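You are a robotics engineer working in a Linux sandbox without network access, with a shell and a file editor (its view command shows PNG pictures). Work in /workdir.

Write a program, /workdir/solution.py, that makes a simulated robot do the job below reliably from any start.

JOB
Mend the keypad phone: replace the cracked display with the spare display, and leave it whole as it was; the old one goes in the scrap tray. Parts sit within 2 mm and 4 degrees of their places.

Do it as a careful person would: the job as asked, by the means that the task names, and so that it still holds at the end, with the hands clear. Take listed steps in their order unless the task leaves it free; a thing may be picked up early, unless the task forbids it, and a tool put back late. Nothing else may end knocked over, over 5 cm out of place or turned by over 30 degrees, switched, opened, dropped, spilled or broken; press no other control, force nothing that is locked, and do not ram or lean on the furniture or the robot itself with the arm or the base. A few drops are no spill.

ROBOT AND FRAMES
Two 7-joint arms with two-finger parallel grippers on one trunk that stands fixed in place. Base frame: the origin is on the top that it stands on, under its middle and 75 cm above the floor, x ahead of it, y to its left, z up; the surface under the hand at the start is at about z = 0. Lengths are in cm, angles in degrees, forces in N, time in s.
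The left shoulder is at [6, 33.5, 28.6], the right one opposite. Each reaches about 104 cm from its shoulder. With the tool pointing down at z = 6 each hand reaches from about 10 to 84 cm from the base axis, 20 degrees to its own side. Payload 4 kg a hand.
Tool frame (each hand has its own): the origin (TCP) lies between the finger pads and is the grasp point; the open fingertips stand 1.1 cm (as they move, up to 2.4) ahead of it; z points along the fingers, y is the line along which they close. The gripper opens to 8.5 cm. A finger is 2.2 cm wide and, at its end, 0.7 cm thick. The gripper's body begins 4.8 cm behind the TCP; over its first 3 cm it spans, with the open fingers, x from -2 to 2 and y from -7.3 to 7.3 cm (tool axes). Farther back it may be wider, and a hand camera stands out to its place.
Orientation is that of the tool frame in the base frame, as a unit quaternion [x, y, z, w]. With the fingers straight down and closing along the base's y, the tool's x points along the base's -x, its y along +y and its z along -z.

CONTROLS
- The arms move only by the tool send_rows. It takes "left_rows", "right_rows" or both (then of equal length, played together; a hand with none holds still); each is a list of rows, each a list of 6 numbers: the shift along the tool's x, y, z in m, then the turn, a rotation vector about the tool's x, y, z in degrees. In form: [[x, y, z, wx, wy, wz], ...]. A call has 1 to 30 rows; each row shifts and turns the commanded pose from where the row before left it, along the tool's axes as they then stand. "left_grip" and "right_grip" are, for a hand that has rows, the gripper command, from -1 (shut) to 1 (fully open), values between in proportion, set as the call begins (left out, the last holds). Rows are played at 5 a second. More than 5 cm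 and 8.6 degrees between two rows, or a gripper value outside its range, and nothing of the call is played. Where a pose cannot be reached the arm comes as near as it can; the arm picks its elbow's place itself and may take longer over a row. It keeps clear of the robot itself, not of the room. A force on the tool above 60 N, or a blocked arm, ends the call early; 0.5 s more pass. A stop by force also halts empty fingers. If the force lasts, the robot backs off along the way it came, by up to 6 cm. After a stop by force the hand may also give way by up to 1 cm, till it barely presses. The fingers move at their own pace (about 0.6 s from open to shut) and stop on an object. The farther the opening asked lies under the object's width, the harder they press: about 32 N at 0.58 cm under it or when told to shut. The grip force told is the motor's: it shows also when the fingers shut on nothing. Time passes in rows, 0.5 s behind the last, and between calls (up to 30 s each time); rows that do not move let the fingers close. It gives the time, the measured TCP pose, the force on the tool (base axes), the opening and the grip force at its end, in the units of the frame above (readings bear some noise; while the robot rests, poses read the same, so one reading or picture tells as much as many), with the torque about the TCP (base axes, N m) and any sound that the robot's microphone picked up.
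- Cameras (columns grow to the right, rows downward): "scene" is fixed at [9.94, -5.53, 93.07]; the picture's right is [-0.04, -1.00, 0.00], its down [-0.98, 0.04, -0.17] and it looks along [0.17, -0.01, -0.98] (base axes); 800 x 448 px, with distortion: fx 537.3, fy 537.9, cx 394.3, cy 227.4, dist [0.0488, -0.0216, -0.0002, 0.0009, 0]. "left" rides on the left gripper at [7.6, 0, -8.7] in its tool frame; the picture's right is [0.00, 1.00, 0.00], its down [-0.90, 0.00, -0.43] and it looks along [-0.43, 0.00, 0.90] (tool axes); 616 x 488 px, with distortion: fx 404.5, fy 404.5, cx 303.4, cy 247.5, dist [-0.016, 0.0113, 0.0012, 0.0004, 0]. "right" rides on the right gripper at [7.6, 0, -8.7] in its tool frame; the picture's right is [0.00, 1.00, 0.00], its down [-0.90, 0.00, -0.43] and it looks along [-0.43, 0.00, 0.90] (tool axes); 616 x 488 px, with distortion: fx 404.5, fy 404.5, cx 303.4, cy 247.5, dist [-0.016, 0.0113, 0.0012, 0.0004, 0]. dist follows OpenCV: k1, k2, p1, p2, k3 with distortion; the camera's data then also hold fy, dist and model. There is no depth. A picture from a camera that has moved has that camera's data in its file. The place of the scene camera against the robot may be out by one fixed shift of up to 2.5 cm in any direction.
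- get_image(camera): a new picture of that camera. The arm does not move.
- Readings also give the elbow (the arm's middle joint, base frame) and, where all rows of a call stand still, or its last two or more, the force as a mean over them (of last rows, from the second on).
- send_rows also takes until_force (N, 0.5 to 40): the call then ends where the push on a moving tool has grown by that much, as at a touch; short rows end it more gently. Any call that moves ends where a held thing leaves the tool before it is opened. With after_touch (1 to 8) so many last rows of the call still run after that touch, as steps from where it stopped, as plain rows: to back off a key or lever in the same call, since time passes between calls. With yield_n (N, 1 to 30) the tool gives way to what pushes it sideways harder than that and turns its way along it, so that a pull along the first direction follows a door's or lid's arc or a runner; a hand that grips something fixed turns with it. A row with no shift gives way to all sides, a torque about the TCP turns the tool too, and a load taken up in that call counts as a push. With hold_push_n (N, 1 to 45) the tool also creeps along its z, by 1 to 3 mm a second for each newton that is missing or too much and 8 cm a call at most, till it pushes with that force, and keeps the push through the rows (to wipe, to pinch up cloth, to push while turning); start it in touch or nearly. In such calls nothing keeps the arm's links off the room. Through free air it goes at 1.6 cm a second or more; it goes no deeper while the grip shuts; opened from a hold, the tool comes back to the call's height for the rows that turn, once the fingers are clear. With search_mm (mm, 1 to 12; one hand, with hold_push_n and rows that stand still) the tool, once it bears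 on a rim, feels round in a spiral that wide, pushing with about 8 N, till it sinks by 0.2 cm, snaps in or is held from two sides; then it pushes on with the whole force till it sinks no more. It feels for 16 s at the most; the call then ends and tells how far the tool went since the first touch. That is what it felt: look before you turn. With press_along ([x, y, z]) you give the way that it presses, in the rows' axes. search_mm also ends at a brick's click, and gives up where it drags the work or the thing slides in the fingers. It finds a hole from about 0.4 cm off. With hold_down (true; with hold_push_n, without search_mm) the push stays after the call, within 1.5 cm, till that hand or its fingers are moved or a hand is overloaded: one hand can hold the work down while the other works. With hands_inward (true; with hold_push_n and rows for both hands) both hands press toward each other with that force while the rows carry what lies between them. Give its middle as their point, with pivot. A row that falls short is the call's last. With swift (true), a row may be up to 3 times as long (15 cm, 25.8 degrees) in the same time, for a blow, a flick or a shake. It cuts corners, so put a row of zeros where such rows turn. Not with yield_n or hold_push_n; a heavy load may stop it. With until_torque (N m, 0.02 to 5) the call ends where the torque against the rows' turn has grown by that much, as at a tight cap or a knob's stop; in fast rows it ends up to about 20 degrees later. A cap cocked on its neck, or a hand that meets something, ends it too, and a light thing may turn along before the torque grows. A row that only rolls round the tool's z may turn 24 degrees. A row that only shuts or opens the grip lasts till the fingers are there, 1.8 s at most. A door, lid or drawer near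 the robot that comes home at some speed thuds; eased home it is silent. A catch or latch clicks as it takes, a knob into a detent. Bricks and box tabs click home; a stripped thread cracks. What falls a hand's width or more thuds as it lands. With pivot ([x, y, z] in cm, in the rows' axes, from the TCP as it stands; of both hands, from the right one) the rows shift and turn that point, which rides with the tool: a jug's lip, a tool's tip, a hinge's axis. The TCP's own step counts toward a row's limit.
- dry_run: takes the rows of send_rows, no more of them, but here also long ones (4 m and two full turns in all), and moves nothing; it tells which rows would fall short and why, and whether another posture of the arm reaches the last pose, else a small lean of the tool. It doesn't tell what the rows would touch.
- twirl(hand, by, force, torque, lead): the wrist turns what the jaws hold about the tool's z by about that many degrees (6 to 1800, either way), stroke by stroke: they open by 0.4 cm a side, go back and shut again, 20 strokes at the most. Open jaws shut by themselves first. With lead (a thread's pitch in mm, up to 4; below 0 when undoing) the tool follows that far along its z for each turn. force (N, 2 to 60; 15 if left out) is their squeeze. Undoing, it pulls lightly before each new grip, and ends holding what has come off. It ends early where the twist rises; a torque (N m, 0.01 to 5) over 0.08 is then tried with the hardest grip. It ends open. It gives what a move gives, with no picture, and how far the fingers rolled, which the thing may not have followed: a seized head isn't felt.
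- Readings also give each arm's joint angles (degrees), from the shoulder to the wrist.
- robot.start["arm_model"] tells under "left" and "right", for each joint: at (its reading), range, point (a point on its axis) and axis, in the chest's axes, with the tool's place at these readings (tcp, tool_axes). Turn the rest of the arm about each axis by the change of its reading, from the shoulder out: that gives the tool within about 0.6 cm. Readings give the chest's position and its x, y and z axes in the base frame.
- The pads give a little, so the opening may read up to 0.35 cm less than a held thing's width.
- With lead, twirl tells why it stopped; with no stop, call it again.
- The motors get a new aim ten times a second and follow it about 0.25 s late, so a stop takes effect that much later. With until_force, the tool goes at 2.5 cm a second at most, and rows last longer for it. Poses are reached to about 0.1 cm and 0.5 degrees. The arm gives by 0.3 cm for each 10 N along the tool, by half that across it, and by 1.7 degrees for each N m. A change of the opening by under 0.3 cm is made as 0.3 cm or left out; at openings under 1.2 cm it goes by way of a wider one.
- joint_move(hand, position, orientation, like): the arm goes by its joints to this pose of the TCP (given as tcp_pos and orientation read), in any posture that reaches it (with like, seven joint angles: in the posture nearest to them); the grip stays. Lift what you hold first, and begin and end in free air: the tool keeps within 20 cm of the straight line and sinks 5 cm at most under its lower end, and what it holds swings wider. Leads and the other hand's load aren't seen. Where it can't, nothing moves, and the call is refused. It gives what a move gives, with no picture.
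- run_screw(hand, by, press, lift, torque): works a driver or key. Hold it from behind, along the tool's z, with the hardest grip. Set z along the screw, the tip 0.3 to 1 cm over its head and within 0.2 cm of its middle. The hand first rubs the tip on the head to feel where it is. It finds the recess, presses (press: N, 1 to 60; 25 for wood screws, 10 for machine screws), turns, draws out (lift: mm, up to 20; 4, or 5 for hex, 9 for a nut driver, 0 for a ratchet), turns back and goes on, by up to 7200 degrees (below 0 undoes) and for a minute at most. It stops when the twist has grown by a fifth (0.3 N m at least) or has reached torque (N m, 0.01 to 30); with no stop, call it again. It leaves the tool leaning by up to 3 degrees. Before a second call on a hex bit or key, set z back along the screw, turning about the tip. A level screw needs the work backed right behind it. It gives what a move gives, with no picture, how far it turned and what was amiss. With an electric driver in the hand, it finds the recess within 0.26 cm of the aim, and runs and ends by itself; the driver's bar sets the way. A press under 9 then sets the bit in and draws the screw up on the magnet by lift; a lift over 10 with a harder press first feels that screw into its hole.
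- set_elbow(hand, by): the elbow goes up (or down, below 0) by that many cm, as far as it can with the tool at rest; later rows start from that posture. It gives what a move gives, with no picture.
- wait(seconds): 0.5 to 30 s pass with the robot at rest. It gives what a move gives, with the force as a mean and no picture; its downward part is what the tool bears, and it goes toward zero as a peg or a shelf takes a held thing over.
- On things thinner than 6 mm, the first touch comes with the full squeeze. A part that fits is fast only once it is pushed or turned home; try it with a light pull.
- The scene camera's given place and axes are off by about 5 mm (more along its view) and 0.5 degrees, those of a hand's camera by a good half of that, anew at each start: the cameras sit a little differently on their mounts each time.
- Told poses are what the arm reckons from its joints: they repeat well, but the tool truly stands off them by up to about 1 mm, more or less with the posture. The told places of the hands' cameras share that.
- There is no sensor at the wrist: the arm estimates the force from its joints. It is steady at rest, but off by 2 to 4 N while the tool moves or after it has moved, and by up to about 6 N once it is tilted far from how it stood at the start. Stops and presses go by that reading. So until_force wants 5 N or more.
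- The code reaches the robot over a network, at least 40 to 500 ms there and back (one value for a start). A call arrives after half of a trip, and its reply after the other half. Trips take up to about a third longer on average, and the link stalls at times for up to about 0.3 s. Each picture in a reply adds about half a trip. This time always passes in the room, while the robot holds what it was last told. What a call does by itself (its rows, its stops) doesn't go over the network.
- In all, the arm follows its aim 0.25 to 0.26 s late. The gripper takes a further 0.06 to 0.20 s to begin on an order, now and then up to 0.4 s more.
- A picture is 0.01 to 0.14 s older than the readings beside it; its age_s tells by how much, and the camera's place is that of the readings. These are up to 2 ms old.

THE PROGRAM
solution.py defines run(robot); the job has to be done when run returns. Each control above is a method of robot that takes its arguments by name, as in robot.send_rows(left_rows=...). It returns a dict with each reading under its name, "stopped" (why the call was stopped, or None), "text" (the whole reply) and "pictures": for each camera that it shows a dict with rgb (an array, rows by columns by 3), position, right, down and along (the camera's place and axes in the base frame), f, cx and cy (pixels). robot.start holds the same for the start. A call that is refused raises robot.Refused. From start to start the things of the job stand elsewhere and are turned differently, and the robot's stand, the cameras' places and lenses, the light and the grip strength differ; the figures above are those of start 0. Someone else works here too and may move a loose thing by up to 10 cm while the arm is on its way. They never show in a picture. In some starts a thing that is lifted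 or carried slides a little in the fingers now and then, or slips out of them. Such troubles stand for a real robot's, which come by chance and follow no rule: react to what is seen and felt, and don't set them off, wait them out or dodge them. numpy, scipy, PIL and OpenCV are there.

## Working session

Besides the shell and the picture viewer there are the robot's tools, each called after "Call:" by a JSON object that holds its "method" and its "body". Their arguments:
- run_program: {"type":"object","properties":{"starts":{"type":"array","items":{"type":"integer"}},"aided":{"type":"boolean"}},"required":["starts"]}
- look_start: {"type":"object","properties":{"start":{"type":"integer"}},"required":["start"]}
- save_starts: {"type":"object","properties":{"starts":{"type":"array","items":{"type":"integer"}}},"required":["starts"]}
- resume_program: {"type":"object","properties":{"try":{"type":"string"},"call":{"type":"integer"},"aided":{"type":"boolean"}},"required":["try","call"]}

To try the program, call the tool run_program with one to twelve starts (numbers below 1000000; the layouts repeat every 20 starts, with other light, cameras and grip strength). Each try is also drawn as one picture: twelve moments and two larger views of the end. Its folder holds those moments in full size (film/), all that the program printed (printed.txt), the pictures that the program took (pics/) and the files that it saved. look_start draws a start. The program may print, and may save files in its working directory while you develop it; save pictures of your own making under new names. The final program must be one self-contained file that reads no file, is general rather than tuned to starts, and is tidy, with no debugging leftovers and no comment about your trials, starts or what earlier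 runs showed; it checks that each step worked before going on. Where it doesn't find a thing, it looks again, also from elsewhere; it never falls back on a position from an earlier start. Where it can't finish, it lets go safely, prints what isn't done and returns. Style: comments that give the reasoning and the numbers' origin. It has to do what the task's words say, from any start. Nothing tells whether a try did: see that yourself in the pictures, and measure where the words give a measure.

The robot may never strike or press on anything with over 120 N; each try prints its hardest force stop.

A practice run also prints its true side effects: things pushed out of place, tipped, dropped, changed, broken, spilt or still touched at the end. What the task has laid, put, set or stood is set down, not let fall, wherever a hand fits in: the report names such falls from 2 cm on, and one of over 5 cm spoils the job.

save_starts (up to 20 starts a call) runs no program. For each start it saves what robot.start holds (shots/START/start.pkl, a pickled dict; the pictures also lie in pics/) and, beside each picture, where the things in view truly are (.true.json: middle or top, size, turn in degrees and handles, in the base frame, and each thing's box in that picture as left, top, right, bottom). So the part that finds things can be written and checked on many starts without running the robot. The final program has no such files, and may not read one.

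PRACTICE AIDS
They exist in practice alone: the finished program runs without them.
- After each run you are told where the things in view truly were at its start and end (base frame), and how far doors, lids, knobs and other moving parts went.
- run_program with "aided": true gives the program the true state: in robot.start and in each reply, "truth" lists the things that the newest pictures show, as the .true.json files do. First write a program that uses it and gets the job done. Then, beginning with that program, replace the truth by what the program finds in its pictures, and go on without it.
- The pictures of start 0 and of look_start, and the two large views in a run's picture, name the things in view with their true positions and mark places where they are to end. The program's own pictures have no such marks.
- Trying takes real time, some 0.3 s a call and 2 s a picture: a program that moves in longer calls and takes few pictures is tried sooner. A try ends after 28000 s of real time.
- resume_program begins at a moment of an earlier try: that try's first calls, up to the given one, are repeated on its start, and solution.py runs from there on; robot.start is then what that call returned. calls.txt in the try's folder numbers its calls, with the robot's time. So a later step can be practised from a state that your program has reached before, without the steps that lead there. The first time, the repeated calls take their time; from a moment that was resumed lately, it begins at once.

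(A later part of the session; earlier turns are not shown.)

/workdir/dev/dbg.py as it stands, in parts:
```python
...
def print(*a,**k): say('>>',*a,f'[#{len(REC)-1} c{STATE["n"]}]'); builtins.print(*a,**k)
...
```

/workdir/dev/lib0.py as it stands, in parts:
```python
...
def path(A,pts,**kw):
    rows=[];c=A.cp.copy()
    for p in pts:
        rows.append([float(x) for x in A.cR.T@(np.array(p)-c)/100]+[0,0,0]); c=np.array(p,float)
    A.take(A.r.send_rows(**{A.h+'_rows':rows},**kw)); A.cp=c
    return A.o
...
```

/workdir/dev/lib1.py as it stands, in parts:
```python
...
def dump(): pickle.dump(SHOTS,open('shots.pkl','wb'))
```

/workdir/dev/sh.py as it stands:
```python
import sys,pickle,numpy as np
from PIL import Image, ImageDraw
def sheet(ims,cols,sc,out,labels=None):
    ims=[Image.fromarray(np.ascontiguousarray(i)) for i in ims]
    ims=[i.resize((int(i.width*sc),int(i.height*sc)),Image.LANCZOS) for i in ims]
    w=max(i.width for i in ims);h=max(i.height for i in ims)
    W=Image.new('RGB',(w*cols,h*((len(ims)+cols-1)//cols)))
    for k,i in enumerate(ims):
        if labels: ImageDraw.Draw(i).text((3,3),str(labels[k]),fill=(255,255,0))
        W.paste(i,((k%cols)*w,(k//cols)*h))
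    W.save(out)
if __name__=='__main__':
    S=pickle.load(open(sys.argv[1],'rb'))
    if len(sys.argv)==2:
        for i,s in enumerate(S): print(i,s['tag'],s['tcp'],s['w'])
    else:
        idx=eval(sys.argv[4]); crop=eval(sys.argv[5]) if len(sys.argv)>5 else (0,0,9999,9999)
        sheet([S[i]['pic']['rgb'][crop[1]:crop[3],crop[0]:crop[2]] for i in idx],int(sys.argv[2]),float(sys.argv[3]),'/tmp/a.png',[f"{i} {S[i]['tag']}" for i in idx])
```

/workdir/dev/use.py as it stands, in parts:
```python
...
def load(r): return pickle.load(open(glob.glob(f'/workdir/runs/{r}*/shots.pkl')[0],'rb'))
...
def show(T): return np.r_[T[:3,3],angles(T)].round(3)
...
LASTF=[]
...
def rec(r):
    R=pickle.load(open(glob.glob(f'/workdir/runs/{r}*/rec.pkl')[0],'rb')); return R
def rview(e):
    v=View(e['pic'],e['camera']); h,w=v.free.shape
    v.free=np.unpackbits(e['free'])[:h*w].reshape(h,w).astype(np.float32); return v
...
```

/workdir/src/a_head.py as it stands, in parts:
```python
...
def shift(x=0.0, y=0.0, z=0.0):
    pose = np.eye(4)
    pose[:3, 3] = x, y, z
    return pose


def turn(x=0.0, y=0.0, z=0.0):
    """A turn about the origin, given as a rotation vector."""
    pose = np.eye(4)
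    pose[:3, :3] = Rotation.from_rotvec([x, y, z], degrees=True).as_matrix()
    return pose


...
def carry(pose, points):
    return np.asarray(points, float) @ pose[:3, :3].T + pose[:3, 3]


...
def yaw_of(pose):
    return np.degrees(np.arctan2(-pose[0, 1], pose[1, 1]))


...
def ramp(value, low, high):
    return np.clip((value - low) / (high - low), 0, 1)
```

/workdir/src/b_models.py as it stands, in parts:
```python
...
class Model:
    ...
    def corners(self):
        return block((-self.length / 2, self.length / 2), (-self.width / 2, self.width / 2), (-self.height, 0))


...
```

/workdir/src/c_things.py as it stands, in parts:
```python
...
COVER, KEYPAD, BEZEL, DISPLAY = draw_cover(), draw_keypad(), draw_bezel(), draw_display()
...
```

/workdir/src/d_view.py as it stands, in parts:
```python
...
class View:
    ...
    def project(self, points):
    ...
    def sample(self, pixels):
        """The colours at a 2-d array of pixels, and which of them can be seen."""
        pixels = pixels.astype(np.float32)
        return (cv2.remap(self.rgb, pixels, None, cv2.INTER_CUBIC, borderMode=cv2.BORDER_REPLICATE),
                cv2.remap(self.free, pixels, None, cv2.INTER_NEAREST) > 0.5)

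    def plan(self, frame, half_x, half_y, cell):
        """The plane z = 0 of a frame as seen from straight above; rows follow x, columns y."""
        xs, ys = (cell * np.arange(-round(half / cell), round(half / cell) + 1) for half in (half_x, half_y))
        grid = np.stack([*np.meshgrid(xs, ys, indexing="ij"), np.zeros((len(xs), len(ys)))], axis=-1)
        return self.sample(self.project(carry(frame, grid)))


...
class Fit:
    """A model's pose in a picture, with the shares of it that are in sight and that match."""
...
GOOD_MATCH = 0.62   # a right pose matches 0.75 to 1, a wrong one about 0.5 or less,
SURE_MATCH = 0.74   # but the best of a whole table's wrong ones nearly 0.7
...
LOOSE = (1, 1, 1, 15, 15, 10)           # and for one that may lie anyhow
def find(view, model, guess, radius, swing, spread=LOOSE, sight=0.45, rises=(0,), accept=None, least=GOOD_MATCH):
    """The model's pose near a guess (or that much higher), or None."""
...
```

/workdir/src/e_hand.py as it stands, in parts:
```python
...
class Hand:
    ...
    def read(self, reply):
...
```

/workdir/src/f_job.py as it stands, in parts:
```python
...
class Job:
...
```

View /tmp/a.png

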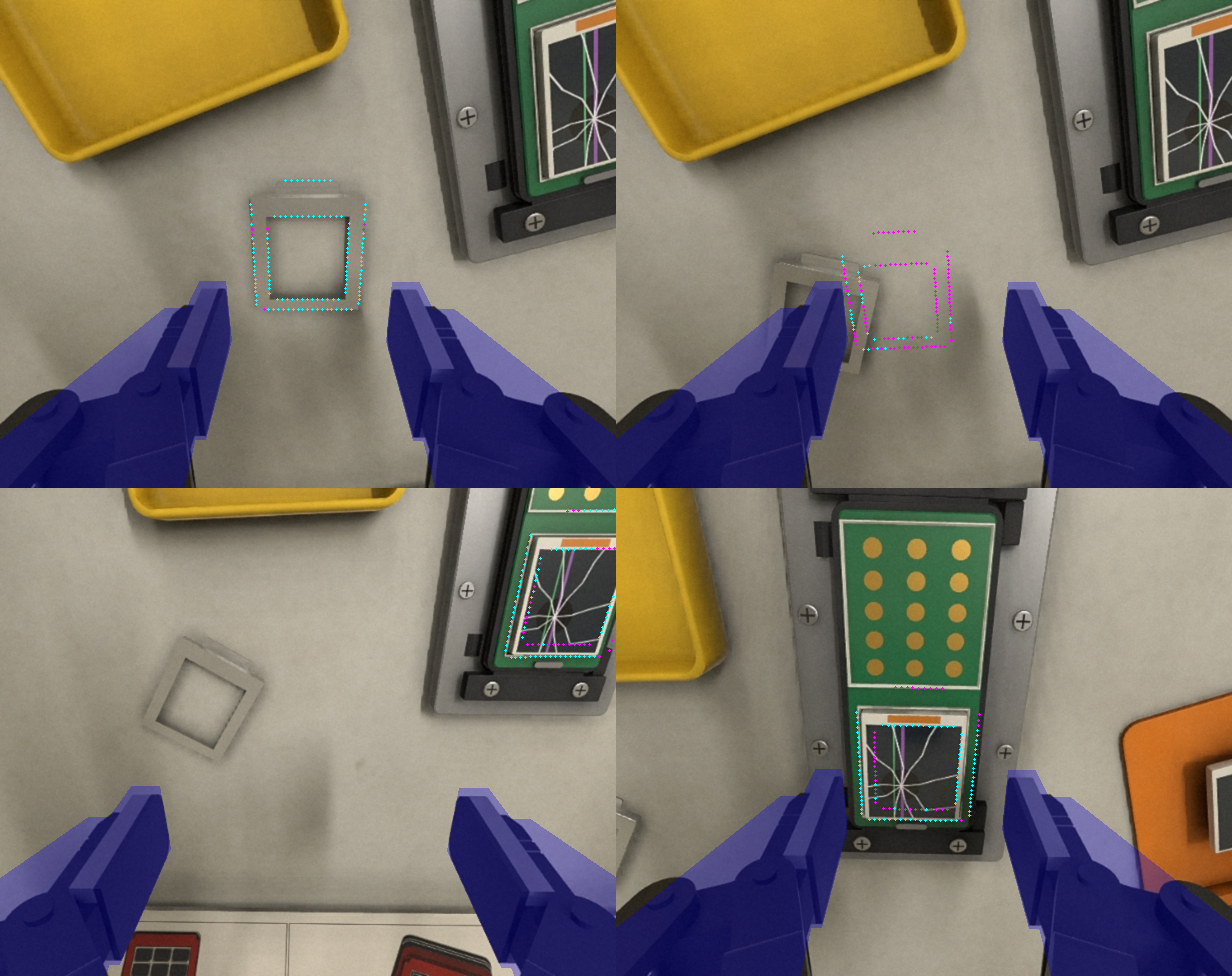

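```bash
cd /workdir; cat > dev/bezbench.py <<'EOF'
exec(open('/workdir/dev/use.py').read())
import time
from multiprocessing import Pool
cv2.setNumThreads(1)
def cases():
    out=[]
    for d in sorted(glob.glob('/workdir/runs/045_start*')):
        R=pickle.load(open(d+'/rec.pkl','rb'))
        for k,e in enumerate(R):
            if 'test' not in e: continue
            t=[x for x in e['truth'] if x['name']=='display bezel']
            b=e['test']['bezel']
            if t and np.hypot(t[0]['centre'][0]-b[0,3],t[0]['centre'][1]-b[1,3])>1:
                b=shift(*t[0]['centre'][:2],.44)@turn(z=t[0]['yaw']+90)@shift(.25); e['test']['bezel']=b
            v=rview(e); px=v.project(carry(b,BEZEL.corners()))[None]
            seen=v.sample(px)[1].mean()
            inr=np.abs(b[:2,3]-e['test']['pt']).max()<e['test']['rad']-.3
            out.append((os.path.basename(d),k,e,seen,inr))
    return out
C=cases()
def one(i):
    d,k,e,seen,inr=C[i]; T=e['test']; v=rview(e); t=time.time()
    job=Job.__new__(Job)
    tops=BEZEL.height+np.array([.15,1.05,2.1])
    opts=globals().get('bench_opts',lambda T:{})(T)
    p=find(v,BEZEL,shift(*T['pt'],T['table']),T['rad'],180,rises=tops,least=GOOD_MATCH if T['rad']==11 else SURE_MATCH,**opts)
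    if p is None: r='none'
    else:
        dd=np.linalg.norm(p[:2,3]-T['bezel'][:2,3]); a=abs((yaw_of(p)-yaw_of(T['bezel'])+180)%360-180)
        r='ok' if dd<1.2 and a<8 else 'turned' if dd<1.5 else 'false'
    return r,time.time()-t,(LASTF[0].match if LASTF else 0),None if p is None else show(p).round(1)
if __name__=='__main__':
    if len(sys.argv)>1: exec(open(sys.argv[1]).read())
    with Pool(os.cpu_count()) as P: res=P.map(one,range(len(C)))
    from collections import Counter
    cn=Counter()
    for (d,k,e,seen,inr),(r,t,m,p) in zip(C,res):
        vis=seen==1 and inr; tab=e['test']['bezel'][2,3]<.9
        cn[('vis' if vis else 'hid','table' if tab else 'mat',e['test']['rad'],r)]+=1
        if r in('false','turned') or (vis and r!='ok' and e['test']['rad']<20): print(d,k,e['test']['rad'],'vis' if vis else 'hid',r,round(m,2),p,show(e['test']['bezel']).round(1))
    for k in sorted(cn): print(k,cn[k])
    print('time',np.mean([r[1] for r in res]),np.max([r[1] for r in res]))
EOF
nproc; time python3 dev/bezbench.py
```

```text
2
045_start104 21 11 vis false 0.76 [ 31.2  -4.7   2.8  -0.9  -7.  -91.7] [ 32.8 -14.    0.4  -0.   -0.5   0.1]
045_start104 22 18 vis false 0.77 [  29.1    7.1    0.9   -2.5    4.8 -179. ] [ 32.8 -14.    0.4  -0.   -0.5   0.1]
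045_start104 23 20 vis false 0.8 [29.9  7.1  0.5  2.1  6.8  1.2] [ 32.8 -14.    0.4  -0.   -0.5   0.1]
045_start104 26 20 vis false 0.78 [33.1 -4.5  0.4 -6.9 -5.2 -2.1] [ 32.8 -14.    0.4  -0.   -0.5   0.1]
045_start104 32 18 vis false 0.81 [ 31.8  -3.2   0.4  -2.   43.5 173.1] [ 33.2 -22.5   0.4   0.1  -0.1 -29.3]
045_start104 33 20 vis false 0.79 [30.9 -5.2  3.6  7.2  8.6  3.9] [ 33.2 -22.5   0.4   0.1  -0.1 -29.3]
045_start104 40 18 vis false 0.75 [31.3 -4.5  2.4  5.2  6.3  2.9] [ 33.1 -15.1   0.4   0.2  -0.4  -0.5]
045_start104 41 20 vis false 0.75 [ 29.2   7.1   0.8   0.5   1.2 179.7] [ 33.1 -15.1   0.4   0.2  -0.4  -0.5]
045_start104 44 20 vis false 0.79 [33.1 -4.6  0.4 -6.1 -4.7 -1.9] [ 33.1 -15.1   0.4   0.2  -0.4  -0.5]
045_start125 33 18 vis false 0.78 [31.4 -5.1  2.3 -7.9 -4.1 -2.9] [ 23.2 -15.9   0.4  -0.1   0.6 -21.2]
045_start125 35 20 vis false 0.77 [ 32.7  -2.9  -0.3 -10.3  40.6 165.6] [ 23.2 -15.9   0.4  -0.1   0.6 -21.2]
045_start125 46 18 vis false 0.79 [33.2 -4.2 -0.2 -2.  -5.4 -2. ] [ 15.7 -10.7   0.5   0.4   0.7 -14.6]
045_start125 48 20 vis false 0.77 [ 31.2  -5.3   2.8 -10.   -4.3  -2.9] [ 15.7 -10.7   0.5   0.4   0.7 -14.6]
045_start125 50 20 vis false 0.77 [33.2 -4.5 -0.1 -1.9 -4.5 -1.6] [ 15.7 -10.7   0.5   0.4   0.7 -14.6]
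045_start146 22 18 vis none 0.7 None [15.8  4.1  0.3 -0.1 -1.4  0.4]
045_start146 23 20 hid false 0.75 [ 28.7   5.9   0.9   1.2  -2.3 155.5] [15.8  4.1  0.3 -0.1 -1.4  0.4]
045_start146 32 18 vis false 0.87 [26.4 -4.6  0.8 16.2  4.9  0.8] [ 35.5 -12.2   0.4   0.    0.1 -28.2]
045_start146 33 20 vis false 0.8 [ 28.8   5.8   0.8   0.2  -2.2 155.1] [ 35.5 -12.2   0.4   0.    0.1 -28.2]
045_start146 34 20 vis false 0.78 [26.2 -5.   2.8  5.6  7.3  2.6] [ 35.5 -12.2   0.4   0.    0.1 -28.2]
045_start146 35 20 vis false 0.83 [ 27.   -4.5   1.3  -4.3  -3.5 -89.9] [ 35.5 -12.2   0.4   0.    0.1 -28.2]
045_start146 41 18 vis none 0.61 None [ 34.6 -18.6   0.3   0.1  -0.9  -5.3]
045_start146 42 20 vis false 0.76 [ 27.1  -3.2   0.3  -7.9  42.1 168.7] [ 34.6 -18.6   0.3   0.1  -0.9  -5.3]
045_start146 43 20 vis false 0.81 [ 27.2  -4.7   1.8  -0.2  -0.7 -90.1] [ 34.6 -18.6   0.3   0.1  -0.9  -5.3]
045_start167 33 18 vis none 0.6 None [15.   7.5  0.2  0.1 -0.4 -2.4]
045_start167 35 20 hid false 0.75 [ 36.    3.3  -0.5   6.4 -14.8  93.9] [15.   7.5  0.2  0.1 -0.4 -2.4]
045_start167 42 18 vis none 0.69 None [14.5 -3.9  0.3  0.1 -1.1  1.6]
045_start173 23 18 vis false 0.75 [ 24.3 -13.8   2.7  16.9   1.7 179.1] [ 29.9 -14.    0.4   0.2  -0.1   0.1]
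045_start173 27 20 vis false 0.75 [ 27.3  -4.8   1.  -10.6  -4.5  -1.7] [ 29.9 -14.    0.4   0.2  -0.1   0.1]
045_start173 32 11 vis false 0.63 [ 26.5  -4.4   3.1 -11.4  -8.5 -89.2] [ 36.8  -0.    0.4   0.1  -0.1 -20.4]
045_start173 33 18 vis false 0.75 [26.4 -4.9  1.5  1.9  8.2  0.4] [ 36.8  -0.    0.4   0.1  -0.1 -20.4]
045_start173 42 18 vis false 0.78 [26.4 -4.6  1.4 -6.2 -0.1 -0.2] [ 32.3 -23.8   0.4  -0.2  -0.1   1. ]
045_start20 34 18 vis none 0.67 None [ 14.3 -19.3   0.3   0.5  -0.8  15.4]
045_start20 35 20 hid false 0.75 [31.  -5.1  3.6  7.4  8.2  4.2] [ 14.3 -19.3   0.3   0.5  -0.8  15.4]
045_start20 36 20 vis false 0.78 [32.9 -4.7  0.9 -8.2 -4.4 -1.9] [ 14.3 -19.3   0.3   0.5  -0.8  15.4]
045_start20 42 18 vis none 0.63 None [ 16.5 -15.5   0.4   0.5  -1.2  23.1]
045_start20 44 20 vis false 0.79 [32.9 -4.8  1.  -8.5 -4.8 -2. ] [ 16.5 -15.5   0.4   0.5  -1.2  23.1]
045_start29 35 20 vis false 0.75 [ 30.    2.9  -1.1   8.8 -11.4  96. ] [34.6 23.1  0.4  0.1 -0.3  1.1]
045_start29 36 20 vis false 0.76 [  29.5    3.5    0.1   19.8   -6.4 -174.3] [34.6 23.1  0.4  0.1 -0.3  1.1]
045_start29 45 20 vis false 0.81 [  29.7    3.5    0.2   -4.7   -3.8 -176.6] [29.8 23.7  0.4  0.5 -0.5 26.9]
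045_start350 36 18 vis false 0.77 [32.2 -4.5  1.4 -0.8 -0.1 -0.6] [14.8 -7.2  0.4  0.4 -0.4 12.8]
045_start350 37 20 hid false 0.78 [ 27.2   8.    0.7   3.8  -3.6 149.7] [14.8 -7.2  0.4  0.4 -0.4 12.8]
045_start350 39 20 vis false 0.76 [ 26.5   7.8   2.2   0.5   5.9 147.5] [14.8 -7.2  0.4  0.4 -0.4 12.8]
045_start350 40 20 vis false 0.8 [ 27.7   7.7   0.9  -1.   -0.7 -31.8] [14.8 -7.2  0.4  0.4 -0.4 12.8]
045_start350 46 18 vis false 0.75 [ 26.9   7.7   1.6   5.7  -1.5 150. ] [ 21.3   3.9   0.3  -0.3  -0.9 -15. ]
045_start350 47 20 vis false 0.77 [ 27.2   8.1   0.7   4.3  -2.8 149.7] [ 21.3   3.9   0.3  -0.3  -0.9 -15. ]
045_start350 49 20 hid false 0.77 [ 31.4  -5.1   2.7 -22.3  14.4  -3. ] [ 21.3   3.9   0.3  -0.3  -0.9 -15. ]
045_start350 50 20 vis false 0.75 [ 27.7   7.8   0.3  -3.4   7.8 146.3] [ 21.3   3.9   0.3  -0.3  -0.9 -15. ]
045_start350 51 20 vis false 0.81 [33.2 -4.5  0.1 -6.8 -5.8 -2.2] [ 21.3   3.9   0.3  -0.3  -0.9 -15. ]
045_start41 34 11 vis turned 0.74 [  33.6  -16.4   -0.     9.3   23.5 -150.8] [ 33.4 -16.5   0.4   0.2  -0.5  22.4]
045_start41 35 18 vis none 0.72 None [ 33.4 -16.5   0.4   0.2  -0.5  22.4]
045_start41 36 20 vis false 0.87 [  31.8   10.8    1.4    1.6   -2.1 -175.7] [ 33.4 -16.5   0.4   0.2  -0.5  22.4]
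045_start41 37 20 vis false 0.77 [30.7 -5.2  3.5  8.1  8.9  4.4] [ 33.4 -16.5   0.4   0.2  -0.5  22.4]
045_start41 39 20 vis false 0.75 [34.7 -4.3 -0.6  1.5 15.6  4.7] [ 33.4 -16.5   0.4   0.2  -0.5  22.4]
045_start41 45 18 vis false 0.8 [  31.9   11.1    0.5   -3.6    7.5 -174.4] [35.5  4.5  0.3  0.6 -0.2 23.1]
045_start41 46 20 vis false 0.8 [  31.6   10.7    1.8   -0.4   -5.6 -175. ] [35.5  4.5  0.3  0.6 -0.2 23.1]
045_start62 33 18 vis false 0.75 [ 31.4  -5.    3.5 -35.5   0.8   1. ] [ 35.  -15.3   0.4  -0.2  -0.3 -17.3]
045_start62 35 20 vis false 0.84 [30.8 -5.6  3.5 -3.2  1.  -0.3] [ 35.  -15.3   0.4  -0.2  -0.3 -17.3]
045_start62 36 20 vis false 0.75 [ 31.3  -5.4   3.1 -14.1   0.1  -0.2] [ 35.  -15.3   0.4  -0.2  -0.3 -17.3]
045_start62 68 18 vis none 0.65 None [ 36.7 -20.4   0.4   0.    0.  -30. ]
045_start62 70 20 vis false 0.82 [  34.4   -4.2    0.1   18.7  -15.  -165.5] [ 36.7 -20.4   0.4   0.    0.  -30. ]
045_start62 73 20 hid false 0.76 [  36.7   -4.4   -2.3    3.    10.4 -160.6] [ 36.7 -20.4   0.4   0.    0.  -30. ]
045_start8 24 11 vis none 0.61 None [ 29.8 -14.    0.4  -0.4  -0.1  -0.4]
045_start8 25 18 vis false 0.78 [28.3 -4.4 -0.9  3.2  8.7  2.2] [ 29.8 -14.    0.4  -0.4  -0.1  -0.4]
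045_start8 27 20 vis false 0.77 [26.1 -5.7  3.8 -6.  -1.1 -1. ] [ 29.8 -14.    0.4  -0.4  -0.1  -0.4]
045_start8 28 20 vis false 0.8 [ 27.1  -5.4   3.9  -7.2  -8.2 -90.2] [ 29.8 -14.    0.4  -0.4  -0.1  -0.4]
045_start8 36 20 vis false 0.78 [ 45.2  15.9   4.2  11.8  -0.5 158.3] [ 36.7  21.8   0.4   0.2  -0.1 -28.8]
045_start8 44 18 vis none 0.69 None [ 35.9 -13.    0.5  -0.2   0.3 -27.9]
045_start8 47 20 vis false 0.78 [ 27.1  -5.3   4.    1.9   1.9 -90.1] [ 35.9 -13.    0.5  -0.2   0.3 -27.9]
045_start83 34 11 vis turned 0.64 [ 15.5  -7.8   0.2  27.9  -3.8 176.8] [15.6 -7.8  0.4 -0.2 -0.4 -2.1]
045_start83 35 18 vis none 0.71 None [15.6 -7.8  0.4 -0.2 -0.4 -2.1]
045_start83 36 20 hid false 0.82 [ 34.    8.9   1.3  -1.7   3.1 176.5] [15.6 -7.8  0.4 -0.2 -0.4 -2.1]
045_start83 38 20 vis false 0.75 [35.5  8.7 -0.8 -5.9 -4.5 86.5] [15.6 -7.8  0.4 -0.2 -0.4 -2.1]
045_start83 44 11 vis false 0.72 [ 31.1  -5.2   2.9  -6.7 -12.1 -92.9] [ 28.  -17.1   0.4   0.2  -0.4  20. ]
045_start83 45 18 vis none 0.74 None [ 28.  -17.1   0.4   0.2  -0.4  20. ]
045_start83 46 20 vis false 0.82 [ 34.3   9.    0.9  -3.8  -1.3 176.3] [ 28.  -17.1   0.4   0.2  -0.4  20. ]
045_start83 47 20 vis false 0.76 [30.7 -5.3  3.5  7.3  8.9  4. ] [ 28.  -17.1   0.4   0.2  -0.4  20. ]
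045_start83 48 20 vis false 0.74 [ 31.3  -5.5   3.5 -18.3  -1.   -0.9] [ 28.  -17.1   0.4   0.2  -0.4  20. ]
045_start83 49 20 vis false 0.77 [32.4 -4.8  1.  -8.8 -3.4 -2.1] [ 28.  -17.1   0.4   0.2  -0.4  20. ]
('hid', 'table', 11, 'none') 1
('hid', 'table', 20, 'false') 7
('hid', 'table', 20, 'none') 8
('vis', 'mat', 11, 'ok') 8
('vis', 'mat', 18, 'ok') 8
('vis', 'mat', 20, 'ok') 31
('vis', 'table', 11, 'false') 3
('vis', 'table', 11, 'none') 1
('vis', 'table', 11, 'ok') 21
('vis', 'table', 11, 'turned') 2
('vis', 'table', 18, 'false') 14
('vis', 'table', 18, 'none') 11
('vis', 'table', 18, 'ok') 3
('vis', 'table', 20, 'false') 40
('vis', 'table', 20, 'none') 33
('vis', 'table', 20, 'ok') 6
time 3.61593585450032 5.988399505615234
real	6m16.092s
user	11m14.611s
sys	0m48.483s
```

```bash
cd /workdir; cat > /tmp/t2.py <<'EOF'
__name__='x'
exec(open('/workdir/dev/bezbench.py').read())
import random
random.seed(1)
S=[c for c in C if c[3]==1 and c[4]]
random.shuffle(S)
ims=[]
for d,k,e,seen,inr in S[:60]:
    v=rview(e); rgb,_=v.plan(e['test']['bezel'],4,4,0.05)
    im=np.clip(rgb*150,0,255).astype(np.uint8); cv2.putText(im,f"{d[9:]}/{k}/{e['test']['rad']}",(2,12),0,.4,(255,0,0)); ims.append(im)
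sheet(ims,10,1,'/tmp/a.png')
EOF
python3 /tmp/t2.py
```

```text
(no output)
```

View /tmp/a.png

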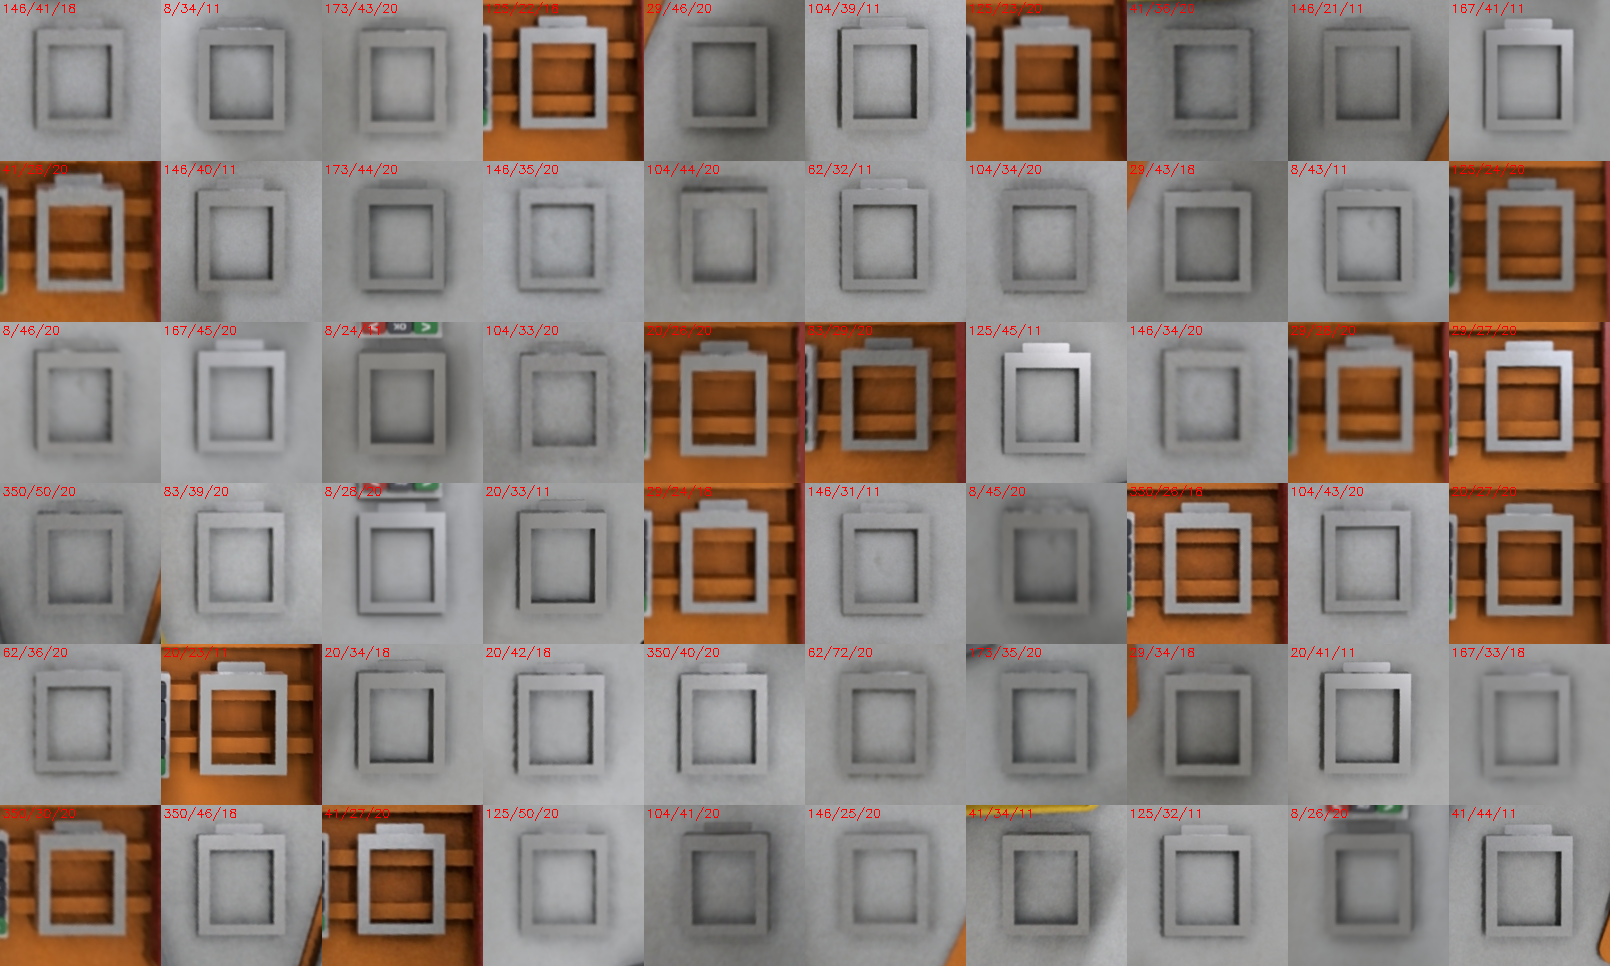

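```bash
cd /workdir; cat > /tmp/t3.py <<'EOF'
exec(open('/workdir/dev/use.py').read())
cv2.setNumThreads(1)
# collect plans of true and false bezel fits
out=[]
dirs=sorted(glob.glob('/workdir/runs/03[0-9]_start*')+glob.glob('/workdir/runs/045_start*'))
print(len(dirs))
for d in dirs:
    if not os.path.exists(d+'/rec.pkl'): continue
    R=pickle.load(open(d+'/rec.pkl','rb'))
    for k,e in enumerate(R):
        if not e['truth']: continue
        t=[x for x in e['truth'] if x['name']=='display bezel']
        items=[]
        for n,fs in e['finds']:
            if n!='BEZEL': continue
            for j,(p,m,s) in enumerate(fs):
                true=bool(t) and np.hypot(t[0]['centre'][0]-p[0,3],t[0]['centre'][1]-p[1,3])<.8 and abs((yaw_of(p)-t[0]['yaw']-90+180)%360-180)<6
                far=not t or np.hypot(t[0]['centre'][0]-p[0,3],t[0]['centre'][1]-p[1,3])>2.5
                if true and j==0 and m>.62: items.append((('held' if e['w']<4.6 else 'seat' if 2.2<p[2,3]<2.8 else 'mat' if p[2,3]>.6 else 'table'),p,m))
                elif far and m>.55: items.append(('false',p,m))
        if 'test' in e and np.abs(e['test']['bezel'][:2,3]-e['test']['pt']).max()<e['test']['rad']: items.append(('far',e['test']['bezel'],0))
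        if items:
            v=rview(e)
            for kind,p,m in items:
                rgb,seen=v.plan(p,3.2,2.8,.05); out.append((os.path.basename(d),k,kind,m,rgb.astype(np.float16),seen))
pickle.dump(out,open('/tmp/plans.pkl','wb'))
from collections import Counter
print(Counter(o[2] for o in out))
EOF
time python3 /tmp/t3.py
```

```text
98
Counter({'held': 429, 'far': 197, 'seat': 162, 'mat': 150, 'table': 116, 'false': 101})
real	1m48.713s
user	1m18.713s
sys	0m28.139s
```

```bash
cd /workdir; cat > /tmp/t4.py <<'EOF'
exec(open('/workdir/dev/use.py').read())
P=pickle.load(open('/tmp/plans.pkl','rb'))
pts=[(x,y) for x in (-2.13,2.25) for y in np.linspace(-1.8,1.8,10)]+[(x,y) for y in (-1.88,1.88) for x in np.linspace(-1.7,1.9,10)]
pts=np.array(pts)
def meas(rgb,seen):
    rgb=rgb.astype(np.float32)
    rgb,seen=cv2.GaussianBlur(rgb,(0,0),.9)[::2,::2],seen[::2,::2]
    sx,sy=np.gradient(rgb,axis=(0,1))/(rgb.mean(axis=2,keepdims=True)+.2)
    g=np.sqrt((sx**2+sy**2).sum(2))
    hsv=cv2.cvtColor(np.maximum(rgb,1e-3),cv2.COLOR_RGB2HSV)
    i=np.round(pts/.1+[32,28]).astype(int); s=seen[i[:,0],i[:,1]]; i=i[s]
    if len(i)<8: return None
    return g[i[:,0],i[:,1]],hsv[i[:,0],i[:,1],1],hsv[i[:,0],i[:,1],2]
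from collections import defaultdict
D=defaultdict(list)
for d,k,kind,m,rgb,seen in P:
    r=meas(rgb,seen)
    if r is None: continue
    g,s,v=r
    ev=ramp(g,.25,.1)*ramp(s,.35,.2)*ramp(v,.3,.45)
    D[kind].append((np.percentile(g,80),np.percentile(s,80),np.percentile(v,20),ev.mean(),(ramp(g,.15,.06)*ramp(s,.35,.2)*ramp(v,.3,.45)).mean()))
for k,a in D.items():
    print(k,len(a)); print(np.percentile(np.array(a),[0,2,10,50,90,98,100],axis=0).T)
EOF
python3 /tmp/t4.py
```

```text
seat 162
[[0.01  0.011 0.012 0.015 0.019 0.021 0.025]
 [0.013 0.029 0.036 0.045 0.053 0.058 0.064]
 [0.797 0.818 0.834 0.873 0.919 0.94  1.036]
 [1.    1.    1.    1.    1.    1.    1.   ]
 [1.    1.    1.    1.    1.    1.    1.   ]]
held 429
[[0.024 0.027 0.031 0.037 0.045 0.055 0.094]
 [0.023 0.032 0.037 0.055 0.068 0.075 0.082]
 [0.467 0.579 0.661 0.743 0.809 0.854 0.916]
 [0.769 0.969 0.975 0.986 0.998 1.    1.   ]
 [0.728 0.936 0.949 0.962 0.977 1.    1.   ]]
mat 150
[[0.011 0.014 0.016 0.021 0.052 0.062 0.107]
 [0.02  0.024 0.027 0.033 0.062 0.069 0.084]
 [0.467 0.481 0.503 0.937 1.01  1.116 1.161]
 [0.817 0.899 0.937 1.    1.    1.    1.   ]
 [0.721 0.834 0.9   1.    1.    1.    1.   ]]
table 116
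[[0.007 0.012 0.013 0.017 0.021 0.023 0.024]
 [0.011 0.018 0.029 0.043 0.056 0.063 0.069]
 [0.739 0.758 0.793 0.884 0.921 0.999 1.068]
 [1.    1.    1.    1.    1.    1.    1.   ]
 [1.    1.    1.    1.    1.    1.    1.   ]]
false 101
[[0.284 0.314 0.382 0.565 0.786 0.879 0.948]
 [0.073 0.075 0.098 0.187 0.37  0.438 0.5  ]
 [0.249 0.325 0.386 0.454 0.605 0.631 0.7  ]
 [0.006 0.024 0.043 0.219 0.347 0.519 0.537]
 [0.    0.    0.002 0.14  0.296 0.393 0.436]]
far 196
[[0.005 0.009 0.011 0.021 0.079 0.409 0.518]
 [0.009 0.01  0.014 0.023 0.053 0.16  0.479]
 [0.317 0.418 0.775 0.948 1.069 1.564 1.698]
 [0.106 0.407 0.961 1.    1.    1.    1.   ]
 [0.024 0.3   0.821 1.    1.    1.    1.   ]]
```

```bash
cd /workdir; cat > /tmp/t5.py <<'EOF'
exec(open('/workdir/dev/use.py').read())
cv2.setNumThreads(1)
from collections import defaultdict
D=defaultdict(list)
dirs=sorted(glob.glob('/workdir/runs/045_start*'))
for d in dirs:
    R=pickle.load(open(d+'/rec.pkl','rb'))
    for k,e in enumerate(R):
        if not e['truth']: continue
        t=[x for x in e['truth'] if x['name']=='display bezel']
        items=[]
        for n,fs in e['finds']:
            if n!='BEZEL' or not fs: continue
            p,m,s=fs[0]
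            true=bool(t) and np.hypot(t[0]['centre'][0]-p[0,3],t[0]['centre'][1]-p[1,3])<.8 and abs((yaw_of(p)-t[0]['yaw']-90+180)%360-180)<6
            if true and e['w']>4.6 and e['tool'][2,3]<9: items.append(('seat' if 2.2<p[2,3]<2.8 else 'mat' if p[2,3]>.6 else 'table',p))
        if 'test' in e and t and np.abs(e['test']['bezel'][:2,3]-e['test']['pt']).max()<e['test']['rad'] and e['test']['bezel'][2,3]<.9 and np.hypot(*(np.array(t[0]['centre'][:2])-e['test']['bezel'][:2,3]))<1: items.append(('far%d'%(e['test']['rad']>11),e['test']['bezel']))
        if items:
            v=rview(e)
            for kind,p in items:
                row=[]
                for sp in (LOOSE,(1,1,.3,2,2,10)):
                  for yaw in (0,90,180,270):
                    g=p@shift(.12)@turn(z=yaw)@shift(-.12)
                    fs=[Fit(v,BEZEL,g,sp,r) for r in ((9,6,4,3,2),(3,2,2))]
                    row.append(max(f.match for f in fs))
                if fs[0].sight>.9: D[kind].append(row)
for k,a in D.items():
    a=np.array(a); print(k,len(a))
    for o in (0,4):
        print('  true',np.percentile(a[:,o],[0,5,25,50,100]),'margins',[np.percentile(a[:,o]-a[:,o+j],[0,5,25,50]) for j in (1,2,3)])
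EOF
time python3 /tmp/t5.py
```

```text
seat 12
  true [0.951 0.957 0.975 0.981 0.982] margins [array([0.426, 0.433, 0.467, 0.48 ]), array([0.366, 0.372, 0.407, 0.449]), array([0.431, 0.438, 0.467, 0.506])]
  true [0.952 0.957 0.975 0.981 0.982] margins [array([0.339, 0.35 , 0.373, 0.419]), array([0.366, 0.372, 0.408, 0.449]), array([0.301, 0.315, 0.344, 0.367])]
table 44
  true [0.748 0.812 0.845 0.897 0.982] margins [array([0.137, 0.175, 0.247, 0.396]), array([0.058, 0.171, 0.253, 0.324]), array([0.198, 0.216, 0.318, 0.357])]
  true [0.748 0.803 0.845 0.903 0.982] margins [array([0.139, 0.172, 0.215, 0.273]), array([0.205, 0.246, 0.301, 0.345]), array([0.152, 0.19 , 0.281, 0.346])]
far0 27
  true [0.786 0.802 0.925 0.957 0.982] margins [array([0.143, 0.195, 0.278, 0.373]), array([0.102, 0.171, 0.244, 0.32 ]), array([0.133, 0.17 , 0.3  , 0.341])]
  true [0.779 0.802 0.914 0.951 0.982] margins [array([0.202, 0.219, 0.3  , 0.373]), array([0.152, 0.203, 0.272, 0.392]), array([0.204, 0.217, 0.359, 0.451])]
far1 105
  true [0.709 0.771 0.867 0.921 0.982] margins [array([-0.096,  0.061,  0.158,  0.235]), array([0.037, 0.078, 0.207, 0.281]), array([0.03 , 0.109, 0.201, 0.257])]
  true [0.68  0.764 0.863 0.92  0.982] margins [array([-0.156,  0.081,  0.163,  0.234]), array([-0.14 ,  0.101,  0.229,  0.291]), array([-0.01 ,  0.097,  0.2  ,  0.281])]
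mat 17
  true [0.964 0.978 0.982 0.982 0.982] margins [array([0.373, 0.425, 0.462, 0.507]), array([0.386, 0.396, 0.42 , 0.438]), array([0.462, 0.476, 0.496, 0.568])]
  true [0.964 0.978 0.982 0.982 0.982] margins [array([0.456, 0.46 , 0.517, 0.539]), array([0.387, 0.397, 0.421, 0.439]), array([0.466, 0.489, 0.502, 0.541])]
real	2m6.040s
user	2m4.807s
sys	0m0.846s
```

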